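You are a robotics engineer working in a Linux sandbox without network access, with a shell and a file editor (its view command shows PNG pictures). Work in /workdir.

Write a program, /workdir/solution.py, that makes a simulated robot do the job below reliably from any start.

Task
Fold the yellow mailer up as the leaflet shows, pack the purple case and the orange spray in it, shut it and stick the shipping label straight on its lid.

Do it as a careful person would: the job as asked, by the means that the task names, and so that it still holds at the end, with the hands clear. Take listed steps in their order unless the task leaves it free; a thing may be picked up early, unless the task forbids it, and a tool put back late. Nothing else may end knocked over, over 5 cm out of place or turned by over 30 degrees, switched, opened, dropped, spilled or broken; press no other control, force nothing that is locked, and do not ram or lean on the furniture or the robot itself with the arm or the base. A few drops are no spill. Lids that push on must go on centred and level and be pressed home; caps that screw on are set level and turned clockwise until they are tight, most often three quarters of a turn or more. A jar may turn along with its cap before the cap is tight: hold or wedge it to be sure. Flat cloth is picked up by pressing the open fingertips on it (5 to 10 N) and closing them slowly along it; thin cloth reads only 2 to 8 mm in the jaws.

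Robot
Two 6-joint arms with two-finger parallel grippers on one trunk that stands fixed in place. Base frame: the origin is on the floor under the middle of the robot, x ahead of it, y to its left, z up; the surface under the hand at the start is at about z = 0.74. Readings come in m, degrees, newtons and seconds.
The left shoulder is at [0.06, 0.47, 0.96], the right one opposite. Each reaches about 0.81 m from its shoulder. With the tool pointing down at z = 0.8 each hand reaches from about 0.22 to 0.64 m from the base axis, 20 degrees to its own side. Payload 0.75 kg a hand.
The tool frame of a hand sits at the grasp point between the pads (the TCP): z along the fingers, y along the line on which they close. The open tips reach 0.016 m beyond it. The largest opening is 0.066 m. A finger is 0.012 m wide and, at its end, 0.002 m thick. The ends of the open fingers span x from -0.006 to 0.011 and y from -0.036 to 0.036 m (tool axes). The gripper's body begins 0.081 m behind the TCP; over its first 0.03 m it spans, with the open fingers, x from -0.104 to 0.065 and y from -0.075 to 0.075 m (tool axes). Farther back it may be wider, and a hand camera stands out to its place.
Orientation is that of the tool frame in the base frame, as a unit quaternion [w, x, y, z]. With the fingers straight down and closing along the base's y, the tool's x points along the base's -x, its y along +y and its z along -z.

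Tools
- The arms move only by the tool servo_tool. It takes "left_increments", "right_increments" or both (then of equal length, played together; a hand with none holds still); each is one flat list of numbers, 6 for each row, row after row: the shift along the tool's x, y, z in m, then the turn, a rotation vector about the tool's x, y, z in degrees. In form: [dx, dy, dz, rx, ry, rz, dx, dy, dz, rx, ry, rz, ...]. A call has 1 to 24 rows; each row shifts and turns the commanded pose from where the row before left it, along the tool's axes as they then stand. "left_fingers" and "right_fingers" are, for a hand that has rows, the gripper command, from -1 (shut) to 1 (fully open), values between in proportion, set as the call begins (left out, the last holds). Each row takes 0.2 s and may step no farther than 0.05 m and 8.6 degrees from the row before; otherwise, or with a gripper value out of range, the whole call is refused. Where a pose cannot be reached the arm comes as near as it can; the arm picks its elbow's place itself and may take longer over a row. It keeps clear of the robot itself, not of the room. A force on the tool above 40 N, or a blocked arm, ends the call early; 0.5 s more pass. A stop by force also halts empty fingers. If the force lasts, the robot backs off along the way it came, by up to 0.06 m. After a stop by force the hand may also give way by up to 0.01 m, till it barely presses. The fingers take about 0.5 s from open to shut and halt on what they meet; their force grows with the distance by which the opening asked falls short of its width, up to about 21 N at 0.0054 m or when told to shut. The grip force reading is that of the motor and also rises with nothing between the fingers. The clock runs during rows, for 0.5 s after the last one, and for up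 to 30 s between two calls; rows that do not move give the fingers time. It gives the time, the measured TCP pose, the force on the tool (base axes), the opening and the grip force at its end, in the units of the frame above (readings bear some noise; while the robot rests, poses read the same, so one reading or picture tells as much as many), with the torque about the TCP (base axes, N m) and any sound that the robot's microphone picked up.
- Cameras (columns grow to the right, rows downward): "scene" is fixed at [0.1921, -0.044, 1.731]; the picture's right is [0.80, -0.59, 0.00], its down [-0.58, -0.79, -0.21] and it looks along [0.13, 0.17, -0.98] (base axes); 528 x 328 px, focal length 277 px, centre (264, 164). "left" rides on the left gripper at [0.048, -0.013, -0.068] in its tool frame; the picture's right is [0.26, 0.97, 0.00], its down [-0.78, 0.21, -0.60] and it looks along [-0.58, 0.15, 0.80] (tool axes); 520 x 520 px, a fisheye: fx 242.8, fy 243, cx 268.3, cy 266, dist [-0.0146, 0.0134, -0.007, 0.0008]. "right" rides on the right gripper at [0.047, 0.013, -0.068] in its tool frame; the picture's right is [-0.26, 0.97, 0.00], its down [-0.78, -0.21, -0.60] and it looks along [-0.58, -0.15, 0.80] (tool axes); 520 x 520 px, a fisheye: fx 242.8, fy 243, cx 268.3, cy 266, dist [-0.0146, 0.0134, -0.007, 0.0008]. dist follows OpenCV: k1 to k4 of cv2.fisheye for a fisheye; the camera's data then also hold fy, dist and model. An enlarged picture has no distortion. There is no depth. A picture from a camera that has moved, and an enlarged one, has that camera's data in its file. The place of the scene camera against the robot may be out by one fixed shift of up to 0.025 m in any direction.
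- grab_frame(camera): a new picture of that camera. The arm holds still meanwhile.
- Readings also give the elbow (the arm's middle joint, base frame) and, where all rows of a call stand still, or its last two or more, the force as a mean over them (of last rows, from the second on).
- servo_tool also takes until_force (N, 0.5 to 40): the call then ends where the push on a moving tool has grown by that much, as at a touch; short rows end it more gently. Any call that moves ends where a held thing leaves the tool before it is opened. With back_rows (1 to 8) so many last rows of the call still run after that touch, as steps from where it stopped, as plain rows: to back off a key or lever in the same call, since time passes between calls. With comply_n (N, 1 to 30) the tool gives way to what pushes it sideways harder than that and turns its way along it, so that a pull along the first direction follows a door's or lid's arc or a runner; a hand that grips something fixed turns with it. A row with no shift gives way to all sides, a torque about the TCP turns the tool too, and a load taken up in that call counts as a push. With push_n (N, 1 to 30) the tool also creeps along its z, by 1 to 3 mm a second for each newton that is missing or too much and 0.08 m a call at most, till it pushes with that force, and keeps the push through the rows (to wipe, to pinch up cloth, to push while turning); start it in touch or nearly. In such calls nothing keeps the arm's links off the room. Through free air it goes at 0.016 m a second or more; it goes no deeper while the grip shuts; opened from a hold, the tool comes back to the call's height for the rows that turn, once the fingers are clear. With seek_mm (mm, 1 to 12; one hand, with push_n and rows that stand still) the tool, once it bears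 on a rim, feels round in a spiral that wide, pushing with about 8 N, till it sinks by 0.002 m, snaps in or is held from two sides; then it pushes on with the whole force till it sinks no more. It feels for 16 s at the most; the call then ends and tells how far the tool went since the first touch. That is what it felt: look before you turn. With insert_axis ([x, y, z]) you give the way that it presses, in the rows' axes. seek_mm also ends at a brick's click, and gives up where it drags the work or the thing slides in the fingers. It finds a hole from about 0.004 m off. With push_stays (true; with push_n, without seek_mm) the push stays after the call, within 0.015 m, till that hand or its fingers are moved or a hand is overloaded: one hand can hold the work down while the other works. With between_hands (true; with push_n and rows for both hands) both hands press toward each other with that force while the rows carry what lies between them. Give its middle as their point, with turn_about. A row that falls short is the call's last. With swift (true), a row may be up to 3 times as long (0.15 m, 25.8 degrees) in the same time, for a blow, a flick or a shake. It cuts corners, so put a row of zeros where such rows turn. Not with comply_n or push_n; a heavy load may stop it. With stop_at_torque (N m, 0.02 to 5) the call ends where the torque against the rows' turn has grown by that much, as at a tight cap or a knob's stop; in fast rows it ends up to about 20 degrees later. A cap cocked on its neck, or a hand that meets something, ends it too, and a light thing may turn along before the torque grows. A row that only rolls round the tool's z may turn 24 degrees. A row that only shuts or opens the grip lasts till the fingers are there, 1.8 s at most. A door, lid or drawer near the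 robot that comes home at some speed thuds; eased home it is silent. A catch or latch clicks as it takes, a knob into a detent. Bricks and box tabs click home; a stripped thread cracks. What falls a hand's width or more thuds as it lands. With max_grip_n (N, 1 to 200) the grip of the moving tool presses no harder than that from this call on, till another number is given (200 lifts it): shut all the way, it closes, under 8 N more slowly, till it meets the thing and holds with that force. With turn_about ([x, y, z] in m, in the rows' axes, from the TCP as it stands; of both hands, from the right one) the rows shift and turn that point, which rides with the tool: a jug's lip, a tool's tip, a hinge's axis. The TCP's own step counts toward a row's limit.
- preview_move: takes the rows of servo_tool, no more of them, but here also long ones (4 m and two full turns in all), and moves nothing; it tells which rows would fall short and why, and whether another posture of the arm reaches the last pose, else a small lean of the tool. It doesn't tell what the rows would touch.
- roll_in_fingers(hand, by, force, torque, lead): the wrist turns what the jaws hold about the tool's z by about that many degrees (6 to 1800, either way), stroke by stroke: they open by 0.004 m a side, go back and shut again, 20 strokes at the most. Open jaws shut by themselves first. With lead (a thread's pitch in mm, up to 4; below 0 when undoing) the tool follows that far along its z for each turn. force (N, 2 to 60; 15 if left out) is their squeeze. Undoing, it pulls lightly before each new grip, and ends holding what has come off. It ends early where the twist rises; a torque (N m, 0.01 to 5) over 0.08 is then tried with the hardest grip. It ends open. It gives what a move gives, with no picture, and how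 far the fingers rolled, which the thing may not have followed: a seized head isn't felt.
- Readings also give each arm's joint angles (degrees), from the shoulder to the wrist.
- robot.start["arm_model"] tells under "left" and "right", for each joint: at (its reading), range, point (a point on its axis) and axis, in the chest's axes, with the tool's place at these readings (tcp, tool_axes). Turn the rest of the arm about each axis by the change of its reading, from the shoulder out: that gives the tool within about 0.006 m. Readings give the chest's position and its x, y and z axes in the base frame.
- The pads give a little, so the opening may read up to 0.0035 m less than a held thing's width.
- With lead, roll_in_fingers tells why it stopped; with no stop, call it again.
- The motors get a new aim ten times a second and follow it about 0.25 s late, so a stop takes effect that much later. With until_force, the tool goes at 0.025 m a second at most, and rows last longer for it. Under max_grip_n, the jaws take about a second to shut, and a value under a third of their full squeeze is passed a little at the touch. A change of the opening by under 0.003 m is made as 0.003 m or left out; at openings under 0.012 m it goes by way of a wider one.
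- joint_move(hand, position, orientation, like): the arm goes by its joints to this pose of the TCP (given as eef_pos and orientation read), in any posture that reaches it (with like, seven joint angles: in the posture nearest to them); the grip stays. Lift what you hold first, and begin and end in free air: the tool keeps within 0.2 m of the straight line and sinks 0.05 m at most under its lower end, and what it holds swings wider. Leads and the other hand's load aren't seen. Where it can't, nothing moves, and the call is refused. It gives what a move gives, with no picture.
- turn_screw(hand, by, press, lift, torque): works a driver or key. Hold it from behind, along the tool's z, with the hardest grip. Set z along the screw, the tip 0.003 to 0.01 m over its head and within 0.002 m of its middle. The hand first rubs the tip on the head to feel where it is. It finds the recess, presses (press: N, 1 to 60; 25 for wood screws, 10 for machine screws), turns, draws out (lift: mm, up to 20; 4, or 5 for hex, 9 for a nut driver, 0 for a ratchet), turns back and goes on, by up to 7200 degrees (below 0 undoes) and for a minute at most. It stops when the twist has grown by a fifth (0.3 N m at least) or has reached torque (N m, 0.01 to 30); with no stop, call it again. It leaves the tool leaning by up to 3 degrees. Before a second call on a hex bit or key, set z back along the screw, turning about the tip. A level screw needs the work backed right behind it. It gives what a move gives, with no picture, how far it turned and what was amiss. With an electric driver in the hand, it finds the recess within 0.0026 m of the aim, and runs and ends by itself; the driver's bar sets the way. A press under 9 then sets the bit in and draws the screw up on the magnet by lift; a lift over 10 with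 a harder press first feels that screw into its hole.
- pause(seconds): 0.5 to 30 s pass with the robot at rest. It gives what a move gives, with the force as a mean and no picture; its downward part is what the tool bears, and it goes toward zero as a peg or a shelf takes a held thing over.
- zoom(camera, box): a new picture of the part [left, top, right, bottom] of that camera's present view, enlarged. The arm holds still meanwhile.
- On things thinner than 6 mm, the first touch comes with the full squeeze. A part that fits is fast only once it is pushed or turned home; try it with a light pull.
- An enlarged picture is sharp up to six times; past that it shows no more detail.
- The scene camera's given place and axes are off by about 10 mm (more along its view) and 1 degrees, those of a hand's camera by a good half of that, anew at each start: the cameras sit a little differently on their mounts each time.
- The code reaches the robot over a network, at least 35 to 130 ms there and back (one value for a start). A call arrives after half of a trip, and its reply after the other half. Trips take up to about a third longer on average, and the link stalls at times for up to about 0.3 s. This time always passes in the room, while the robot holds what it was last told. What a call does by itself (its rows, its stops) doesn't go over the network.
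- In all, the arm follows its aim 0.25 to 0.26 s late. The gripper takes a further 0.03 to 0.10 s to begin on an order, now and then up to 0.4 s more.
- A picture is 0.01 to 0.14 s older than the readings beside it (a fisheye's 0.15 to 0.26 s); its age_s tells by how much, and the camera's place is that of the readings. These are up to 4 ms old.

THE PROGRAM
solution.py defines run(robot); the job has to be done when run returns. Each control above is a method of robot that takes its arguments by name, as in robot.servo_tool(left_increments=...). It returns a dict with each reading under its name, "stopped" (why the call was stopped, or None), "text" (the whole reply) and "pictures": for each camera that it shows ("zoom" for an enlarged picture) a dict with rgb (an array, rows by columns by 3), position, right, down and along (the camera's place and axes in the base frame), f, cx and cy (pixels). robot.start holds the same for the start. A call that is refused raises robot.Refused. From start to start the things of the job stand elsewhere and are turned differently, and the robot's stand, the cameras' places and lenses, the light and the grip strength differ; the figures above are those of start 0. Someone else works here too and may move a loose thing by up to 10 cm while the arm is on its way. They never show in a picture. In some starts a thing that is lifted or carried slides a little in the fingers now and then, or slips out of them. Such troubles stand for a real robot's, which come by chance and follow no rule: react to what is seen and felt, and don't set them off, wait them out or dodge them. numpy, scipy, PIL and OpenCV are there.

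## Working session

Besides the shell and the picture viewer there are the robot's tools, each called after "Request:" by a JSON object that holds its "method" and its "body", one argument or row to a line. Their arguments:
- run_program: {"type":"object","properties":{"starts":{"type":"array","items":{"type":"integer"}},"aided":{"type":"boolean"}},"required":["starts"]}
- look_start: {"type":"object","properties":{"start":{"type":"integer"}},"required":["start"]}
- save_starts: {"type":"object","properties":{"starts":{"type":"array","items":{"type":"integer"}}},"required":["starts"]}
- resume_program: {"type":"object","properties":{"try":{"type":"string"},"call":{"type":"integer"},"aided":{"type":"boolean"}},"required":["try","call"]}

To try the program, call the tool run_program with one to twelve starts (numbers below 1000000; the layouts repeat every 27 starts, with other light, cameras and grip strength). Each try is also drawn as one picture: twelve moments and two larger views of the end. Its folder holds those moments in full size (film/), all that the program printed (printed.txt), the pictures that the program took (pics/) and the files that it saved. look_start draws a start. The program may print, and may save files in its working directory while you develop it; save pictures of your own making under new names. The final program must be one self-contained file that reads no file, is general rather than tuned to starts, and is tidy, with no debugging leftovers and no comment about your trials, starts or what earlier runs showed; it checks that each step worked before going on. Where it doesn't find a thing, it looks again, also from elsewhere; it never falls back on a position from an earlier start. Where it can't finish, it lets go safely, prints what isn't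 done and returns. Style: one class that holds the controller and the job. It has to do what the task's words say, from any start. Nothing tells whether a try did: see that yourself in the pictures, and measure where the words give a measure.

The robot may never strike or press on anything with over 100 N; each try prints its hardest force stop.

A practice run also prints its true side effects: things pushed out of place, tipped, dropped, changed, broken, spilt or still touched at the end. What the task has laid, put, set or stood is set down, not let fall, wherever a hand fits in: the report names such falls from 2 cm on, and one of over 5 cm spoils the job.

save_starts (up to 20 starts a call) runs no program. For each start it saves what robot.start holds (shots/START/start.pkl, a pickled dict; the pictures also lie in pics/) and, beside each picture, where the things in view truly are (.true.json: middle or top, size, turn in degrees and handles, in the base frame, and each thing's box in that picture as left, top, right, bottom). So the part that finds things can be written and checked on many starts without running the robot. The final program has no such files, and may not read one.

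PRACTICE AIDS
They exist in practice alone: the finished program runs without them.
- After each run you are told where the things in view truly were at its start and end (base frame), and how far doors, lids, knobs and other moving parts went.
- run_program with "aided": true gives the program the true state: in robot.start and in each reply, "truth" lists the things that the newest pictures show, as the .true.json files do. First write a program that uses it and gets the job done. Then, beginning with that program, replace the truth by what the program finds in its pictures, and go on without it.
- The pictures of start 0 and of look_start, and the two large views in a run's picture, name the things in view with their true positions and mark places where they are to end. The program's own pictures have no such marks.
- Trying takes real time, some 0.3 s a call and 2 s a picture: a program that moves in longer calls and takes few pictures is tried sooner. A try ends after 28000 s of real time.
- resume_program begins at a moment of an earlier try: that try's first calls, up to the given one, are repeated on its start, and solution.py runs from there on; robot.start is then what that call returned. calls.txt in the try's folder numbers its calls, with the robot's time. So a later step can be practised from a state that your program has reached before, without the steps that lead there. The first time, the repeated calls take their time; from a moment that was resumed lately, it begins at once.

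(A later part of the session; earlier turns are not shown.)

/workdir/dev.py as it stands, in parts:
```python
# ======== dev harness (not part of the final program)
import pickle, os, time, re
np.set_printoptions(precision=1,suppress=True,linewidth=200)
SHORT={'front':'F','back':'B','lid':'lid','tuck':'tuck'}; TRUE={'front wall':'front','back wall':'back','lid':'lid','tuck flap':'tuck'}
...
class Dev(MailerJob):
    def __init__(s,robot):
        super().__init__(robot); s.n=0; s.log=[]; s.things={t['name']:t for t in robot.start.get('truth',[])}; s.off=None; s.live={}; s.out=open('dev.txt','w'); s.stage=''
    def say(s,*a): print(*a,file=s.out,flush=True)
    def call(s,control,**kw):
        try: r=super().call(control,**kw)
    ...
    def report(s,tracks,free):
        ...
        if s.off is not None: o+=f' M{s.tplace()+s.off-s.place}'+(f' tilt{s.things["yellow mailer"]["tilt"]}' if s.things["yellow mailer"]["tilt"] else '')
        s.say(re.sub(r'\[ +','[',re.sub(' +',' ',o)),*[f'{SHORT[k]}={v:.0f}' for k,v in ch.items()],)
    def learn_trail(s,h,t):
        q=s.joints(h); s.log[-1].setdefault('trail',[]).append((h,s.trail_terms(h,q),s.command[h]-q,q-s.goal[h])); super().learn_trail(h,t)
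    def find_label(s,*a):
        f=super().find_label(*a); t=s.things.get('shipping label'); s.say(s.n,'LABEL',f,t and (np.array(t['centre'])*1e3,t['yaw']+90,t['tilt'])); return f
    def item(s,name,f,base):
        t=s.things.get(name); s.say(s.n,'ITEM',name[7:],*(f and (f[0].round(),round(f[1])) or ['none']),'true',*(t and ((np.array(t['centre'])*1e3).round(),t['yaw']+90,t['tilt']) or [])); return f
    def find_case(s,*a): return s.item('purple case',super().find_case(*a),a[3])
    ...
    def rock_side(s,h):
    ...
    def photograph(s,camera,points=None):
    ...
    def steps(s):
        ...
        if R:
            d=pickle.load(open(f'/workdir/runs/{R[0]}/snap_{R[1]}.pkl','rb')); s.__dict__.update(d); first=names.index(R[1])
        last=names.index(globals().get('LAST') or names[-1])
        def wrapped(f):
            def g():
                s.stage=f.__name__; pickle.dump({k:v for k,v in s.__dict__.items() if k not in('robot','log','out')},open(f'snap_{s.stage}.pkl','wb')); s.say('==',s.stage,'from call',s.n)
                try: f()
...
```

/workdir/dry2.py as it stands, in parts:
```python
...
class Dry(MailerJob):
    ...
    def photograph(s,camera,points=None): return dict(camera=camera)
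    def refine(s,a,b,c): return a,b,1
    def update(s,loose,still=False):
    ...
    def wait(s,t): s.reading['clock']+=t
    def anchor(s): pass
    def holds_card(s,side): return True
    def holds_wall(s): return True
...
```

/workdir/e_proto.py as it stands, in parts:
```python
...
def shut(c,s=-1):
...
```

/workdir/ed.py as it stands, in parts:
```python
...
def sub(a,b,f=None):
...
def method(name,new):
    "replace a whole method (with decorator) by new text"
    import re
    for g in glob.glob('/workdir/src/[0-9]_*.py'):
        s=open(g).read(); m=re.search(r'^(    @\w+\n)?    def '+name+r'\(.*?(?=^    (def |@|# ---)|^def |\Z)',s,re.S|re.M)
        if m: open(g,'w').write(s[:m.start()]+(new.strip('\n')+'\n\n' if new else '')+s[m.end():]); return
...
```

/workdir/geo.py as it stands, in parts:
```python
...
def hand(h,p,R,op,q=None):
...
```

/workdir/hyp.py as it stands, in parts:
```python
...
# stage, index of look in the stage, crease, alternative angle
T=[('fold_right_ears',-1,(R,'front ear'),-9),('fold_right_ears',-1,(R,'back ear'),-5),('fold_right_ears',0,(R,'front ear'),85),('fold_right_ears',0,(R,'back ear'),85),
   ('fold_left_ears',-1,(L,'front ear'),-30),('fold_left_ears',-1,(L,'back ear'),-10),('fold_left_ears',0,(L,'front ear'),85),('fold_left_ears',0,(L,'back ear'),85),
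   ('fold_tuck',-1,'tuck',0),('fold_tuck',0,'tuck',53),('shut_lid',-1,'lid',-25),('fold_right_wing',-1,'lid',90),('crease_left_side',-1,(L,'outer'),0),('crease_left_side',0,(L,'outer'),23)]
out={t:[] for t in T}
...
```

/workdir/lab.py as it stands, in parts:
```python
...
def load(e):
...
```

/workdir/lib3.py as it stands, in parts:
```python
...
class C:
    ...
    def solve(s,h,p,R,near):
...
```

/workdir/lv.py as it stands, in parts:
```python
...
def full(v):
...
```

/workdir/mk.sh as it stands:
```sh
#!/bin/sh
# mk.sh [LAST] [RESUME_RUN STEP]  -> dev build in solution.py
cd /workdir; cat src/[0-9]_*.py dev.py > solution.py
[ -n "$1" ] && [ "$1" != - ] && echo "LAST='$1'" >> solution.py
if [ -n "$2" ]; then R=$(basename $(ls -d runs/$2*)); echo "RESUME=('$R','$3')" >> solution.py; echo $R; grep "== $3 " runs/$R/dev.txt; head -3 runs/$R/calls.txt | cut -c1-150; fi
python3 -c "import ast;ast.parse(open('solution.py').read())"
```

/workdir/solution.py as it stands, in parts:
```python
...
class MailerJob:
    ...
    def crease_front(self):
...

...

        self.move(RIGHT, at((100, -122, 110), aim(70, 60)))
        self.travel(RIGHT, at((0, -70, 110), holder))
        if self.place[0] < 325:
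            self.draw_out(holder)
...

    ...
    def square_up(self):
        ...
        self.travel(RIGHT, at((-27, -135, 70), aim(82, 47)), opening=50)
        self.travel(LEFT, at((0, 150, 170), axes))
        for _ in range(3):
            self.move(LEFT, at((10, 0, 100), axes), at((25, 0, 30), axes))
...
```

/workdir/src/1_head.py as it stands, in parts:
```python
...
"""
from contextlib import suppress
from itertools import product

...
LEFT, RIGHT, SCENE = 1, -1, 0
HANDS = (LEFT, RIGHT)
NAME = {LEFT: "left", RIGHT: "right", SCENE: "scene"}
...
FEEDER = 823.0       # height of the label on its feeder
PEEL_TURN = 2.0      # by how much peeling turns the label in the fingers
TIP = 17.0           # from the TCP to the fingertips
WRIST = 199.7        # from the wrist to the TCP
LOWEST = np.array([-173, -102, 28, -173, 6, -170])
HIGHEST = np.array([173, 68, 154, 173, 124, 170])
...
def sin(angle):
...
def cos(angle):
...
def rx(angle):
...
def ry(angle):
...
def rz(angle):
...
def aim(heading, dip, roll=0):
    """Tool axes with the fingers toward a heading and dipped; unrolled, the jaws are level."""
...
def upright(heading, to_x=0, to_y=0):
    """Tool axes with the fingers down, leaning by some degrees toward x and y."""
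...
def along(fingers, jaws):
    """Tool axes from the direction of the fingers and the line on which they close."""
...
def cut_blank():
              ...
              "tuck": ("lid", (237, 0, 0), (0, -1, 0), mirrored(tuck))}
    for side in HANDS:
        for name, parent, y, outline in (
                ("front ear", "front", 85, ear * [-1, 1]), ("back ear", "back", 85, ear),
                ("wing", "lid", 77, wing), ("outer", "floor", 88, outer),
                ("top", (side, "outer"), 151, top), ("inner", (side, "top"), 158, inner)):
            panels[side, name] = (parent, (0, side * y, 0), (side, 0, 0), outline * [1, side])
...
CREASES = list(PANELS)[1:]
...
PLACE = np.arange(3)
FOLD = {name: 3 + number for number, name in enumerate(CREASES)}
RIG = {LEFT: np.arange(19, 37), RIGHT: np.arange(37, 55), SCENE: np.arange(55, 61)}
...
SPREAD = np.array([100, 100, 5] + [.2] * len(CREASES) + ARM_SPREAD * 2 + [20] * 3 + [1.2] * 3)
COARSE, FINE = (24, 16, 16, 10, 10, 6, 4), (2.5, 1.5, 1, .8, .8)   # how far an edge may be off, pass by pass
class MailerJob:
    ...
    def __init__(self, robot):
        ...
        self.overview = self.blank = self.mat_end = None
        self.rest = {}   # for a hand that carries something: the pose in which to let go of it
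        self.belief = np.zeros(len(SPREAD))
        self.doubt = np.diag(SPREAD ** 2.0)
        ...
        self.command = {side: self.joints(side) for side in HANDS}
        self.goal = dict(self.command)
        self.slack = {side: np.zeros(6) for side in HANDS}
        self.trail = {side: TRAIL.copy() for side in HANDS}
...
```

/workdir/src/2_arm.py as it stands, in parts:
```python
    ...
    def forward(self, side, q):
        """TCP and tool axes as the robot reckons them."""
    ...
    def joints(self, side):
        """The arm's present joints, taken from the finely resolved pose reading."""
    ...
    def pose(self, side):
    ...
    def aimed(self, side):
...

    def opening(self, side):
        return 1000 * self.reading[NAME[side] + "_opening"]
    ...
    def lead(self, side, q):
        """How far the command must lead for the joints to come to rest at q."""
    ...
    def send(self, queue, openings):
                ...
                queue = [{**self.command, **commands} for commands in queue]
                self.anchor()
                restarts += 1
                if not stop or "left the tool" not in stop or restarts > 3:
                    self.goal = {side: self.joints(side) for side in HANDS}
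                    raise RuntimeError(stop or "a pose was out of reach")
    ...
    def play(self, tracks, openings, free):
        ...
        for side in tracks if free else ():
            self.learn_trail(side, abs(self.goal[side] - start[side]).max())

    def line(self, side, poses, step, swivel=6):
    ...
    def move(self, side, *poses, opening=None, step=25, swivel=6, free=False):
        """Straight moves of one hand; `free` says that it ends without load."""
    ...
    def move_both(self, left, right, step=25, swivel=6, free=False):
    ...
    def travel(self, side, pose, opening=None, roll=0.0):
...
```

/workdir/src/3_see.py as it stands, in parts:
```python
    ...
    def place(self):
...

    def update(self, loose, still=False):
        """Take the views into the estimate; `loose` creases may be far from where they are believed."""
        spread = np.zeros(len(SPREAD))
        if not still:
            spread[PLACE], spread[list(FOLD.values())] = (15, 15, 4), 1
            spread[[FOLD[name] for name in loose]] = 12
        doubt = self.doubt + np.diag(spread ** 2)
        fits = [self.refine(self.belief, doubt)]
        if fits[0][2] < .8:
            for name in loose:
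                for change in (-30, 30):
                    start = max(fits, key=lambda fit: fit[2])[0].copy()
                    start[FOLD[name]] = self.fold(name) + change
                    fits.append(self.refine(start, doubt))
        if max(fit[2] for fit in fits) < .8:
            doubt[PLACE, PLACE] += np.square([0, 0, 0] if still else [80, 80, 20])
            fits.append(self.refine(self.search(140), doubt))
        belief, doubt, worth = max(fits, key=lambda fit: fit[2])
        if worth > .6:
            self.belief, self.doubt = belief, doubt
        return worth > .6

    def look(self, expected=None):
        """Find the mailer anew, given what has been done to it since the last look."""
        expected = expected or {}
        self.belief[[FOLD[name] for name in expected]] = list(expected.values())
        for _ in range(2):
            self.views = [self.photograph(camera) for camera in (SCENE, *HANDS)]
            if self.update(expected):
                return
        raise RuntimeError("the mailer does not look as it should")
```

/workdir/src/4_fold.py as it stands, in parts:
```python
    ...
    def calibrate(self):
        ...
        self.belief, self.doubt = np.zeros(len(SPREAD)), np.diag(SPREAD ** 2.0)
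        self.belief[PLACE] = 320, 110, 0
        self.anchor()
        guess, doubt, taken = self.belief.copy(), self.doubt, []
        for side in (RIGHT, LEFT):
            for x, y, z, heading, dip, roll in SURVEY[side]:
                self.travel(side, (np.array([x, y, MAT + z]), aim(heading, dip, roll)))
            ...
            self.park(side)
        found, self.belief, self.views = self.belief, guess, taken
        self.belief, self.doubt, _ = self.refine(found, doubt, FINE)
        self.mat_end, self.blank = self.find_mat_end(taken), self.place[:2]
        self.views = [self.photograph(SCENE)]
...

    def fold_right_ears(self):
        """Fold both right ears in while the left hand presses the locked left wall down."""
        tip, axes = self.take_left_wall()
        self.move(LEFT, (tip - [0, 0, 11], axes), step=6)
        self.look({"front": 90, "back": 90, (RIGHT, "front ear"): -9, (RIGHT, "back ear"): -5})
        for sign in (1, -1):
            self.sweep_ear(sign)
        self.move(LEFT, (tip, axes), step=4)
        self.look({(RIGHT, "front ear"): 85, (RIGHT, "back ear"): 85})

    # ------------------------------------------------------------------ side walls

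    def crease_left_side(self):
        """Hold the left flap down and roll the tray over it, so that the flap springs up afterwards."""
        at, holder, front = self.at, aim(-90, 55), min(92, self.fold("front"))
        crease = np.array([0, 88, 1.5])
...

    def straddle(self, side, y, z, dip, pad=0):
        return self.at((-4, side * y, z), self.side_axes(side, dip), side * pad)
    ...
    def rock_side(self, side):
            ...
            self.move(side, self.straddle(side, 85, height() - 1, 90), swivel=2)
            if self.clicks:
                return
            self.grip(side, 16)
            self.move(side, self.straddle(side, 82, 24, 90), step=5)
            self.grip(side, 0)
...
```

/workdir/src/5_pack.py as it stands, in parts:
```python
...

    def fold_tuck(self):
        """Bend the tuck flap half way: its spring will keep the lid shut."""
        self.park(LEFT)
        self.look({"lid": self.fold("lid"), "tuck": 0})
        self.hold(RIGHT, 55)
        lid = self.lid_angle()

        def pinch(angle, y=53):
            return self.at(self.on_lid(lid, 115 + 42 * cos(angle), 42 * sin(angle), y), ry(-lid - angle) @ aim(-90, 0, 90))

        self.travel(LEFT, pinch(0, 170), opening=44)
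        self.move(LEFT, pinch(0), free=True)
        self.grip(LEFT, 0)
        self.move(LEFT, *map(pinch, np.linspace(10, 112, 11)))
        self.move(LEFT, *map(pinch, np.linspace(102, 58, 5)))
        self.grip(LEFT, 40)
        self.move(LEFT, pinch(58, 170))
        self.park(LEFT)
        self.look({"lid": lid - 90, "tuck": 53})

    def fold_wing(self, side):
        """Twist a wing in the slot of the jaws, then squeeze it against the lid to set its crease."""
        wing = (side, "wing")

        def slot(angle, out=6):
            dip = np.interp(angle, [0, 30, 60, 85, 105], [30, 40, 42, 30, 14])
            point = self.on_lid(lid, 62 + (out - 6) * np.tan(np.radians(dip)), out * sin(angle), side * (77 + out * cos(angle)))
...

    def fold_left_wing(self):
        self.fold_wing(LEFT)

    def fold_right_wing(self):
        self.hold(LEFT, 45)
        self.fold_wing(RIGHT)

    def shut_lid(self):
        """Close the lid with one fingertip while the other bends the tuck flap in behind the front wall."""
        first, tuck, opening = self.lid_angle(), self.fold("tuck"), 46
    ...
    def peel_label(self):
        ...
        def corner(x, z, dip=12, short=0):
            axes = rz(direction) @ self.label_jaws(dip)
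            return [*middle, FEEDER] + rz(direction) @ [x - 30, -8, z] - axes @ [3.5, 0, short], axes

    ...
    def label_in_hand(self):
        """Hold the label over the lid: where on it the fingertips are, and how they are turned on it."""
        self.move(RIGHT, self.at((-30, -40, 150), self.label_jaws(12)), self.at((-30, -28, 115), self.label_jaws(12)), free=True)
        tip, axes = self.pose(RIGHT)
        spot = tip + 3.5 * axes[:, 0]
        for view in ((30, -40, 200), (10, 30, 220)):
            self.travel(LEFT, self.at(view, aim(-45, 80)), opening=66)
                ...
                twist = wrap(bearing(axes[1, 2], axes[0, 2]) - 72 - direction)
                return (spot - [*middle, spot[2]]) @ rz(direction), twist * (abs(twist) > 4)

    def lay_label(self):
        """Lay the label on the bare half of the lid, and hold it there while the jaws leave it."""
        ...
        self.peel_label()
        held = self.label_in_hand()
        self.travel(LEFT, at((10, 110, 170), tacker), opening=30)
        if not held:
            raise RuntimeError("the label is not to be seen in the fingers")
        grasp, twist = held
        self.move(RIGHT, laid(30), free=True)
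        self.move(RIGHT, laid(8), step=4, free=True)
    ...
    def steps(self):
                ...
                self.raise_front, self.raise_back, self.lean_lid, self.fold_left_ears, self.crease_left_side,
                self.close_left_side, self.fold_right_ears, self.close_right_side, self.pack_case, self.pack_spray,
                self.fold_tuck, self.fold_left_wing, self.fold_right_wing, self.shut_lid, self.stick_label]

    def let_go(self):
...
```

```bash
cd /workdir; cp -r src src_084; cat > /tmp/e1.py <<'EOF'
import sys; sys.path.insert(0,'/workdir')
from ed import *
sub('''        self.rest = {}   # for a hand that carries something: the pose in which to let go of it
''','''        self.locked = set()   # the side walls that have clicked home
        self.rest = {}        # for a hand that carries something: the pose in which to let go of it
''')
sub('''        self.goal = dict(self.command)
''','''        self.anchored = dict.fromkeys(HANDS, False)
        self.goal = dict(self.command)
''')
method('anchor','''
    def anchor(self, side, presumed):
        """Command an arm to stay where it is, so that its commanded pose is known exactly.

        Close to other things the robot refuses that; a presumed command then serves until the next free move.
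        """
        q, self.slack[side] = self.joints(side), np.zeros(6)
        self.command[side], self.anchored[side] = presumed, False
        tcp, axes = self.forward(side, q + self.lead(side, q))
        with suppress(RuntimeError):
            self.call("joint_move", hand=NAME[side], position=(tcp / 1000).tolist(),
                      orientation=np.roll(Rotation.from_matrix(axes).as_quat(), 1).tolist(),
                      like=list(self.reading[NAME[side] + "_joint angles"]))
            self.command[side], self.anchored[side] = q + self.lead(side, q), True
''')
method('send','''
    def batch(self, queue):
        """As many joint commands as go into one call: its increments, and the command that each row serves."""
        rows, origin, last = {side: [] for side in queue[0]}, [], self.command
        for number, commands in enumerate(queue):
            whole = np.array([self.row(side, last[side], q) for side, q in commands.items()])
            parts = 1 + int((np.linalg.norm(whole.reshape(-1, 2, 3), axis=2) / [.046, 8.2]).max())
            if len(origin) + parts > 24:
                break
            for side, q in commands.items():
                stations = np.linspace(last[side], q, parts + 1)
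                rows[side] += [self.row(side, a, b) for a, b in zip(stations, stations[1:])]
            origin, last = origin + [number] * parts, commands
        return {NAME[side] + "_increments": np.round(part, 8).ravel().tolist() for side, part in rows.items()}, origin

    def send(self, queue, openings):
        """Play joint commands as servo rows, going on where only the grip's watch ends a call."""
        fingers = {NAME[side] + "_fingers": width / 33 - 1 for side, width in openings.items()}
        restarts = 0
        while queue:
            trailing = {side: self.joints(side) - self.command[side] for side in HANDS}
            increments, origin = self.batch(queue)
            reply = self.call("servo_tool", **increments, **fingers)
            stop, row = reply["stopped"], re.search(r"row (\\d+)", reply["stopped"] or "")
            done = origin[min(int(row[1]), len(origin)) - 1] if row else origin[-1] + 1
            self.command.update(queue[done - 1] if done else {})
            queue = queue[done:]
            if stop or "out of reach" in reply["text"]:
                queue = [{**self.command, **commands} for commands in queue]
                for side in HANDS:
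                    self.anchor(side, self.command[side] + trailing[side])
                restarts += 1
                if not stop or "left the tool" not in stop or restarts > 3:
                    self.goal = {side: self.joints(side) for side in HANDS}
                    raise RuntimeError(stop or "a pose was out of reach")
''')
sub('from contextlib import suppress\n','import re\nfrom contextlib import suppress\n')
sub('''            self.learn_trail(side, abs(self.goal[side] - start[side]).max())
''','''            if self.anchored[side]:
                self.learn_trail(side, abs(self.goal[side] - start[side]).max())
            else:
                self.anchor(side, self.command[side])
''')
sub('''    def opening(self, side):''','''    def lag(self, side):
        """How far something keeps the fingertips from their goal."""
        return np.linalg.norm(self.pose(side)[0] - self.aimed(side)[0])

    def opening(self, side):''')
sub('''        self.belief[PLACE] = 320, 110, 0
        self.anchor()
        guess, doubt, taken = self.belief.copy(), self.doubt, []
        for side in (RIGHT, LEFT):
''','''        self.belief[PLACE] = 320, 110, 0
        guess, doubt, taken = self.belief.copy(), self.doubt, []
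        for side in (RIGHT, LEFT):
            self.anchor(side, self.command[side])
''')
sub('''        found, self.belief, self.views = self.belief, guess, taken
        self.belief, self.doubt, _ = self.refine(found, doubt, FINE)
''','''        self.views = taken
        self.belief, self.doubt, _ = self.refine(self.belief, guess, doubt, FINE)
''')
method('refine','''
    def refine(self, start, guess, doubt, tolerances=COARSE + FINE):
        """Fit a doubtful guess to the views from a starting point; gives the estimate, its doubt and its worth."""
        belief, prior = start, np.linalg.inv(doubt)
        for tolerance in tolerances:
            normal, pull = prior, prior @ (guess - belief)
            for view in self.views:
                more, further = self.evidence(view, belief, tolerance)
                normal, pull = normal + more, pull + further
            belief = belief + np.linalg.solve(normal, pull)
        return belief, np.linalg.inv(normal), self.agreement(belief)
''')
method('update','''
    def update(self, loose, still=False):
        """Take the views into the estimate; gives whether they bear it out.

        `loose` names the creases that were worked on, with the angles that they had before. Each may be
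        far from where it is now believed, or may not have moved at all.
        """
        def better(fit, start, margin):
            other = self.refine(start, start, doubt)
            return other if other[2] > fit[2] + margin else fit

        spread = np.zeros(len(SPREAD))
        if not still:
            spread[PLACE], spread[list(FOLD.values())] = (15, 15, 4), 1
            spread[[FOLD[name] for name in loose]] = 12
        doubt = self.doubt + np.diag(spread ** 2)
        fit = self.refine(self.belief, self.belief, doubt)
        if fit[2] < .8:
            doubt[PLACE, PLACE] += np.square([0, 0, 0] if still else [80, 80, 20])
            fit = better(fit, self.search(140), .01)
        for name, before in loose.items():
            others = [self.fold(name) + change for change in (-30, 30) if fit[2] < .8]
            for angle in [before] * int(abs(before - self.fold(name)) > 25) + others:
                start = self.belief.copy()
                start[:RIG[LEFT][0]] = fit[0][:RIG[LEFT][0]]
                start[FOLD[name]] = angle
                fit = better(fit, start, .035)
        if fit[2] > .6:
            self.belief, self.doubt, _ = fit
        return fit[2] > .6
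''')
sub('''                start = self.belief.copy()
                start[:RIG[LEFT][0]] = fit[0][:RIG[LEFT][0]]
''','''                start = fit[0].copy()
''')
method('look','''
    def look(self, expected=None):
        """Find the mailer anew, given the angles at which the creases last worked on should stand."""
        expected = expected or {}
        before = {name: self.fold(name) for name in expected}
        self.belief[[FOLD[name] for name in expected]] = list(expected.values())
        for _ in range(2):
            self.views = [self.photograph(camera) for camera in (SCENE, *HANDS)]
            if self.update(before):
                return
        raise RuntimeError("the mailer does not look as it should")
''')
sub('''        self.anchor()
        self.goal = {side: self.joints(side) for side in HANDS}
        for side in (RIGHT, LEFT):
''','''        for side in HANDS:
            self.anchor(side, self.command[side])
            self.goal[side] = self.joints(side)
        for side in (RIGHT, LEFT):
''')
EOF
python3 /tmp/e1.py; cat > upd.py <<'EOF'
"offline: rerun update() on logged looks; report where it differs from the logged result or the truth"
import sys,time; from lv import *
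exec(''.join(open('/workdir/dev.py').readlines()[4:8]))
for d in sorted(sum([glob.glob(f'/workdir/runs/{r}*') for r in sys.argv[1:]],[])):
    log=pickle.load(open(d+'/log.pkl','rb')); last=None; T=0; n_=0
    for i,e in enumerate(log):
        if 'post' not in e: continue
        b,doubt,loose,still,n=e['prior']
        if not still and 'view' in log[i-n+1]:
            J.views=[full(x['view']) for x in log[i-n+1:i+1]]; J.belief=b.copy(); J.doubt=doubt.copy()
            t=time.time(); ok=J.update({k:last[FOLD[k]] for k in loose}); T+=time.time()-t; n_+=1; A=e['true'][1]
            ch=[f"{SHORT[k]} {e['post'][FOLD[k]]:.0f}->{J.fold(k):.0f}/{A.get(k,np.nan):.0f}" for k in CREASES if abs(J.fold(k)-e['post'][FOLD[k]])>3]
            if ch or not ok or abs(J.place-e['post'][:3]).max()>1: print(d[14:],e['n'],e['stage'],ok,J.place-e['post'][:3],*ch,flush=True)
        last=e['post']
    print(d[14:],n_,'looks',round(T),'s',flush=True)
EOF
export OMP_NUM_THREADS=1; (python3 upd.py 084 > /tmp/u1 & python3 upd.py 083 082_start[25] > /tmp/u2; wait); cat /tmp/u1 /tmp/u2
```

```text
084_start14 30 looks 28 s
084_start15 31 looks 41 s
084_start16 464 shut_lid True [-0.  -0.3 -0. ] lid 89->0/-0
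084_start16 495 stick_label True [-0.   0.3  0. ] tuck 70->88/75 Lbe 90->86/90 Rfe 85->90/nan
084_start16 519 stick_label True [0.  0.1 0. ] Lt 92->88/82 Li 94->90/97 Rw 70->74/73
084_start16 33 looks 68 s
084_start17 30 looks 41 s
084_start18 30 looks 40 s
084_start19 30 looks 39 s
084_start20 30 looks 33 s
084_start26 30 looks 63 s
082_start21 29 looks 32 s
082_start51 29 looks 32 s
082_start59 29 looks 34 s
083_start109 291 close_right_side True [-0.1 -0.   0. ] Rt 20->4/7 Ri 18->4/6
083_start109 30 looks 42 s
083_start137 30 looks 42 s
083_start166 30 looks 29 s
083_start195 30 looks 38 s
083_start225 30 looks 42 s
083_start255 30 looks 34 s
```

```bash
cd /workdir; cat > /tmp/e2.py <<'EOF'
import sys; sys.path.insert(0,'/workdir')
from ed import *
method('fold_right_ears','''
    def fold_right_ears(self):
        """Fold both right ears in while the left hand presses the locked left wall down."""
        ears = {1: (RIGHT, "back ear"), -1: (RIGHT, "front ear")}
        tip, axes = self.take_left_wall()
        self.move(LEFT, (tip - [0, 0, 11], axes), step=6)
        self.look({"front": 90, "back": 90, **{ear: self.fold(ear) for ear in ears.values()}})
        for sign, ear in ears.items():
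            if self.fold(ear) < 60:
                self.sweep_ear(sign)
        self.move(LEFT, (tip, axes), step=4)
        self.look(dict.fromkeys(ears.values(), 85))
        if min(map(self.fold, ears.values())) < 60:
            raise RuntimeError("a right ear is not folded in")
''')
sub('''    def straddle(self, side, y, z, dip, pad=0):''','''    def take_curl(self, side):
        """Straddle a flap that has been bent over before, and bring it upright."""
        def pose(angle, short=0):
            tilt = rx(side * (angle - 90))
            axes = tilt @ self.side_axes(side, 70)
            return self.at([-4, side * 88, 1.5] + tilt @ [0, side * 7, 50] - short * axes[:, 2], axes, -side * 24)

        first = self.fold((side, "outer"))
        self.travel(side, pose(first - 8, 90), opening=48, roll=side * 150)
        self.move(side, pose(first - 8), step=12, free=True)
        self.move(side, *map(pose, np.linspace(first, 90, 6)))

    def straddle(self, side, y, z, dip, pad=0):''')
sub('''            if self.clicks:
                return
''','''            if self.clicks:
                self.locked.add(side)
                return
''')
method('close_left_side','''
    def raise_left_flap(self):
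        """Get the shut fingers under the left flap and bring it upright."""
        def under(angle):
            return self.under_flap(LEFT, angle, np.interp(angle, [30, 90], [38, 62]), np.interp(angle, [25, 45], [14, 24]))

        first = self.fold((LEFT, "outer"))
        self.travel(LEFT, self.at((-4, 245, 75), self.side_axes(LEFT, 40)), opening=0, roll=150)
        self.move(LEFT, self.under_flap(LEFT, first, 38, -4, 2), self.under_flap(LEFT, first, 38, 14, 2), free=True)
        self.move(LEFT, *map(under, np.linspace(first, 92, 9)), step=15)

    def close_left_side(self):
        """Roll the left flap over the ears and lock it; the right hand holds the floor, then the back wall."""
        if LEFT in self.locked:
            return
        at, holder = self.at, aim(86, 60)
        self.move(RIGHT, at((-12, -70, 90), holder), at((-12, -61, 22), holder), opening=16, free=True)
        self.move(RIGHT, at((-12, -61, -4), holder), step=5)
        if self.fold((LEFT, "top")) > 25:
            self.take_curl(LEFT)
        else:
            self.raise_left_flap()
            self.bend_over(LEFT)
        self.move(RIGHT, at((-12, -70, 90), holder))
        self.hold_wall("back")
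        self.pinch_side(LEFT)
        self.rock_side(LEFT)
        self.leave_wall()
''')
method('close_right_side','''
    def carry_tray(self):
        """Take the tray by its left wall; gives the hand's pose for any lift and any later place of the tray."""
        tip, axes = self.take_left_wall()
        spot, axes = self.in_mailer(tip), rz(-self.place[2]) @ axes
        return lambda lift: self.at(spot + [0, 0, lift], axes, edge=0)

    def raise_right_flap(self):
        """Lift the tray, and lower it again with its right flap on the right hand."""
        def under(angle, lift=0):
            dip, overlap = np.interp(angle, [20, 90], [34, 62]), np.interp(angle, [0, 30], [18, 24])
            return self.under_flap(RIGHT, angle, dip, overlap, 0, lift)

        carried = self.carry_tray()
        lifted = carried(100)
        self.belief[PLACE] = 390, max(90, self.place[1] - 40), 0
        self.move(RIGHT, self.at((-20, -200, 170), aim(90, 45, -30)), self.at((-4, -290, 190), aim(90, 40, -50)),
                  opening=0, free=True)
        self.rest[LEFT] = carried(0)
        self.move(LEFT, lifted, carried(130), free=True)
        self.move(RIGHT, self.under_flap(RIGHT, 0, 34, -20, 6, 130), self.under_flap(RIGHT, 0, 34, 18, 6, 130),
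                  step=15, free=True)
        shares = np.linspace(0, 1, 10)[1:]
        self.move_both([carried(130 * (1 - k)) for k in shares], [under(60 * k, 130 * (1 - k)) for k in shares],
                       step=30, swivel=8)
        self.move(RIGHT, *map(under, (68, 76, 84, 92)), step=15)
        del self.rest[LEFT]
        if not self.holds_wall():
            raise RuntimeError("the tray has slipped out of the fingers")
        self.look({(RIGHT, "outer"): 85, (RIGHT, "top"): 3, (RIGHT, "inner"): 3})

    def close_right_side(self):
        """Roll the right flap over the ears and lock it, the left hand holding the left wall."""
        if RIGHT in self.locked:
            return
        if self.fold((RIGHT, "top")) > 25:
            self.take_left_wall()
            self.take_curl(RIGHT)
        else:
            self.raise_right_flap()
            self.bend_over(RIGHT)
        self.pinch_side(RIGHT)
        self.rock_side(RIGHT)
        self.grip(RIGHT, 28)
        self.back_off(RIGHT, 90)
        self.move(RIGHT, self.at((-20, -200, 170), aim(90, 60, -50)))

    def set_tray(self):
        """Set the tray where both hands reach all of it."""
        carried = self.carry_tray()
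        self.move(LEFT, carried(10))
        self.belief[PLACE] = 390, 90, 0
        self.move(LEFT, carried(10), carried(0), step=10)
        self.grip(LEFT, 28)
        self.back_off(LEFT, 90)
        for side in HANDS:
            self.park(side)
        self.look({"lid": self.fold("lid")})
''')
sub('''self.close_right_side, self.pack_case, self.pack_spray,
                self.fold_tuck,''','''self.close_right_side, self.set_tray,
                self.pack_case, self.pack_spray, self.fold_tuck,''')
sub('''self.fold_left_wing, self.fold_right_wing, self.shut_lid, self.stick_label]''','''self.fold_left_wing, self.fold_right_wing,
                self.shut_lid, self.stick_label]''')
method('fold_tuck','''
    def fold_tuck(self):
        """Bend the tuck flap half way: its spring will keep the lid shut."""
        def pinch(angle, y=53):
            point = self.on_lid(lid, 115 + 42 * cos(angle), 42 * sin(angle), y)
            return self.at(point, ry(-lid - angle) @ aim(-90, 0, 90))

        self.park(LEFT)
        self.look({name: self.fold(name) for name in ("lid", "tuck")})
        lid, first = self.lid_angle(), self.fold("tuck")
        self.hold(RIGHT, 55)
        self.travel(LEFT, pinch(first, 170), opening=44)
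        self.move(LEFT, pinch(first), free=True)
        self.grip(LEFT, 0)
        if not self.holds_card(LEFT):
            raise RuntimeError("the tuck flap is not in the fingers")
        self.move(LEFT, *map(pinch, np.linspace(first + 10, 112, 11)))
        self.move(LEFT, *map(pinch, np.linspace(102, 58, 5)))
        self.grip(LEFT, 40)
        self.move(LEFT, pinch(58, 170))
        self.park(LEFT)
        self.unhold(RIGHT)
        self.look({"lid": lid - 90, "tuck": 55})
        if self.fold("tuck") < 40:
            raise RuntimeError("the tuck flap did not take its crease")
''')
method('fold_wing','''
    def twist_wing(self, side):
        """Give a wing a first crease by twisting it in the slot of the jaws."""
        def slot(angle, out=6):
            dip = np.interp(angle, [0, 30, 60, 85, 105], [30, 40, 42, 30, 14])
            up = 62 + (out - 6) * sin(dip) / cos(dip)
            point = self.on_lid(lid, up, out * sin(angle), side * (77 + out * cos(angle)))
            return self.at(point, ry(90 - lid) @ rz(side * angle) @ aim(-side * 90, dip))

        lid, first = self.lid_angle(), self.fold((side, "wing"))
        self.travel(side, slot(first, 80), opening=40)
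        self.move(side, slot(first), free=True)
        self.grip(side, 6)
        self.move(side, *map(slot, np.linspace(first + 10, 105, 11)))
        self.wait(6)
        self.move(side, *map(slot, np.linspace(96, 60, 5)))
        self.grip(side, 24)
        self.move(side, slot(60, 70))

    def fold_wing(self, side):
        """Squeeze a wing against the lid between the jaws, so that it rests just past square."""
        def fork(inward, y):
            axes = ry(90 - lid) @ aim(-side * 90, np.interp(y, [60, 110], [20, 30]))
            return self.at(self.on_lid(lid, 68, inward, side * y), axes)

        wing, lid = (side, "wing"), self.lid_angle()
        self.hold(-side, 55 if side == LEFT else 45)
        if self.fold(wing) < 45:
            self.twist_wing(side)
        self.travel(side, fork(50, 150), opening=44)
        self.look({"lid": lid - 90, wing: max(56, self.fold(wing))})
        if self.fold(wing) < 45:
            raise RuntimeError("the wing did not take its crease")
        lid = self.lid_angle()
        self.move(side, fork(10, 145), fork(10, 108), free=True)
        self.move(side, fork(12, 92), fork(14, 78), fork(14, 64), step=5)
        self.grip(side, 36)
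        self.move(side, fork(14, 23), step=6)
        self.grip(side, 22)
        self.wait(8)
        self.grip(side, 66)
        self.move(side, fork(30, 23), step=5)
        self.move(side, fork(30, 110), fork(30, 170))
        self.park(side)
        self.unhold(-side)
        self.look({"lid": lid - 90, wing: 95, "tuck": self.fold("tuck")})
        if self.fold(wing) < SQUARE:
            raise RuntimeError("the wing does not stay folded in")
''')
method('fold_left_wing','')
method('fold_right_wing','''
    def fold_left_wing(self):
        if self.fold((LEFT, "wing")) < SQUARE:
            self.fold_wing(LEFT)

    def fold_right_wing(self):
        if self.fold((RIGHT, "wing")) < SQUARE:
            self.fold_wing(RIGHT)
''')
sub('''PEEL_TURN = 2.0 ''','''SQUARE = 86.0        # the least fold at which a wing passes inside its side wall
PEEL_TURN = 2.0 ''')
method('shut_lid','''
    def fork_lid(self, lid, bend, y=-42):
        """Right fingertips on the lid and on the tuck flap: the pose, and where on the lid the upper one is."""
        dip = np.interp(lid, [70, 140], [3, 40])
        fingers = ry(np.interp(lid, [70, 140], [70, -3])) @ [0, cos(dip), -sin(dip)]
        down, up, gaps = np.interp(bend, [55, 100], [25, 29]), 90, np.full(2, 1.5)
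        normals = np.array([[sin(a), 0, -cos(a)] for a in (lid, lid + bend)])
        for _ in range(20):
            upper = self.on_lid(lid, up, -gaps[0], 0)
            lower = self.on_lid(lid, 115 + down * cos(bend) + gaps[1] * sin(bend),
                                down * sin(bend) - gaps[1] * cos(bend), 0)
            span = upper - lower
            span[1] = -(span @ fingers) / fingers[1]
            up -= FORK - np.linalg.norm(span)
            axes = along(fingers, -span)
            gaps = 1.5 + 5 * abs(normals @ axes[:, 0])
        return self.at((upper + lower) / 2 + [0, y, 0], axes), up, y + span[1] / 2

    def enter_tuck(self):
        """Lower the lid with one fingertip while the other bends the tuck flap in behind the front wall."""
        def fork(lid, y=-42):
            return self.fork_lid(lid, np.interp(lid, [first, 130, 154, 162], [tuck, 118, 118, 112]), y)[0]

        first, tuck = min(125, self.lid_angle()), self.fold("tuck")
        self.hold(LEFT, 35)
        self.travel(RIGHT, fork(first - 14, -130), opening=FORK)
        self.move(RIGHT, fork(first - 14), step=12, free=True)
        stages = np.array_split(np.linspace(first - 8, 135, 14), 2) + [(139, 143, 147, 151), (154, 158, 162)]
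        for lids in stages:
            self.move(RIGHT, *map(fork, lids), step=12, free=lids[-1] < 160)
            if self.lag(RIGHT) > 18:
                raise RuntimeError("something is in the lid's way")
        self.unhold(LEFT)

    def shut_lid(self):
        """Put wings and tuck flap inside the tray, and press the lid home."""
        def top(lid, width=64, rise=0):
            return self.at(self.on_lid(lid, up, -1.5, y) + [0, 0, rise], aim(90, 45), -width / 2, 8.5)

        _, up, y = self.fork_lid(162, 112)
        if self.lid_angle() < 145:
            self.fold_left_wing()
            self.fold_right_wing()
            self.enter_tuck()
            self.move(RIGHT, top(164, FORK), step=6)
            self.move(RIGHT, top(165), opening=64, step=6)
        else:
            self.travel(RIGHT, top(150, rise=50), opening=64)
        self.move(RIGHT, top(170), top(175), top(180), top(180, rise=-6), step=5)
        self.wait(3)
        self.move(RIGHT, top(180, rise=100), step=12)
        self.park(RIGHT)
        self.look({"lid": 90, "tuck": 90})
        if self.lid_angle() < 175:
            raise RuntimeError("the lid is not shut")
''')
sub('''TIP = 17.0 ''','''FORK = 46.0          # the opening at which one fingertip bears on the lid and one on the tuck flap
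TIP = 17.0 ''')
sub('''                return (spot - [*middle, spot[2]]) @ rz(direction), twist * (abs(twist) > 4)
''','''                return (spot - [*middle, spot[2]]) @ rz(direction), twist * (abs(twist) > 4)
        return PINCH, 0
''')
sub('''        """Hold the label over the lid: where on it the fingertips are, and how they are turned on it."""''','''        """Hold the label over the lid: where on it the fingertips are, and how they are turned on it.

        A label that cannot be made out counts as held the way it was pinched: glued to a finger, it can
        only be laid, and the look at the lid afterwards tells whether it was there.
        """''')
sub('''        held = self.label_in_hand()
''','''        grasp, twist = self.label_in_hand()
''')
sub('''        if not held:
            raise RuntimeError("the label is not to be seen in the fingers")
        grasp, twist = held
''','')
sub('''rz(direction) @ [x - 30, -8, z] -''','''rz(direction) @ (PINCH + [x, 0, z]) -''')
sub('''LOWEST = ''','''PINCH = np.array([-30, -8, 0])   # where the label is pinched, from its middle
LOWEST = ''')
EOF
python3 /tmp/e2.py; sed -i 's/def anchor(s): pass/def anchor(s,h,p): s.anchored[h]=True/; s/def refine(s,a,b,c): return a,b,1/def refine(s,a,g,b,c): return a,b,1/' dry2.py; python3 dry2.py 0 8 10 13 21 22 25
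```

```text
crease_walls r.mount/platform=0@20[22 13 21+] r.lean=-1@8[8] r.q5=6@4[13 21] l.wrist/basket=7@21[13 21]
raise_front r.body/feeder=-4@16[0 22 8] l.cam/r mount=2@6[21 22 8+]
fold_left_ears l.mount/Lw=3@6[0 10 25+] l.mount/lid=3@6[13 0 8+] l.f/F=0@6[22 10 25+] l.f/Lw=4@15[21 13 8+] l.body/Lw=7@15[21 8 0+]
crease_left_side r.lean=-3@6[21 8] r.jump=-21@11[21 8]
close_left_side l.clamp=-73@4[21 8 13+] r.cam/feeder=1@27[0 8 22+] l.cam/case=8@4[10 8]
fold_right_ears r.cam/feeder=8@3[22 0 8+] r.lean=-6@2[21 8]
close_right_side r.clamp=-77@3[0 10 13+] l.rail/r rail=-2@15[10 25 22+] r.lean=-3@18[21]
fold_tuck r.cam/feeder=8@4[21]
fold_left_wing r.cam/feeder=8@3[21]
shut_lid r.rail/feeder=2@4[10 25 8]
stick_label r.f/feeder=5@8[10 25 21+] l.f/r f=5@16[8 21 0+] r.rail/feeder=7@9[21] r.body/feeder=7@17[21] r.rail/label=2@18[21]
```

```bash
cd /workdir; cat > /tmp/e3.py <<'EOF'
import sys; sys.path.insert(0,'/workdir')
from ed import *
sub('''        self.travel(RIGHT, at((0, -70, 110), holder))
''','''        self.travel(RIGHT, at((0, -70, 110), holder), opening=0)
''')
sub('''        self.travel(LEFT, at((0, 150, 170), axes))
''','''        self.travel(LEFT, at((0, 150, 170), axes), opening=66)
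''')
sub('''*[f'{SHORT[k]}={v:.0f}' for k,v in ch.items()],)
''','''*[f'{SHORT[k]}={v:.0f}' for k,v in ch.items()],)
        stack=[f.function for f in inspect.stack(0)]
        for f in s.faults:
            if f[0]==s.stage and f[1] in stack and 'let_go' not in stack:
                f[2]-=1
                if f[2]==0: raise RuntimeError('INJECTED '+f[1])
''','/workdir/dev.py')
sub("import pickle, os, time, re","import pickle, os, time, re, inspect",'/workdir/dev.py')
sub("s.stage=''\n","s.stage=''\n        s.faults=[[*x.split(':')[:2],int(x.split(':')[2])] for x in globals().get('FAULTS',{}).get(int(os.getcwd().split('start')[-1]),'').split()]\n",'/workdir/dev.py')
sub("if k not in('robot','log','out')","if k not in('robot','log','out','faults')",'/workdir/dev.py')
EOF
python3 /tmp/e3.py; sh mk.sh -; cat >> solution.py <<'EOF'
FAULTS={
 27:'raise_front:bear_on:3 close_left_side:hold_wall:3 close_right_side:raise_right_flap:3 shut_lid:enter_tuck:7',
 28:'raise_back:bear_on:2 close_left_side:rock_side:1 fold_right_ears:sweep_ear:2 fold_tuck:fold_tuck:8 shut_lid:enter_tuck:9',
 29:'crease_walls:crease_front:10 fold_left_ears:turn_ear:4 close_right_side:rock_side:1 fold_left_wing:fold_wing:19 pack_case:pack:8',
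 31:'crease_walls:crease_back:3 crease_left_side:crease_left_side:6 lean_lid:lean_lid:9 close_right_side:bend_over:5 stick_label:label_in_hand:1 shut_lid:enter_tuck:6'}
EOF
```

```text
(no output)
```

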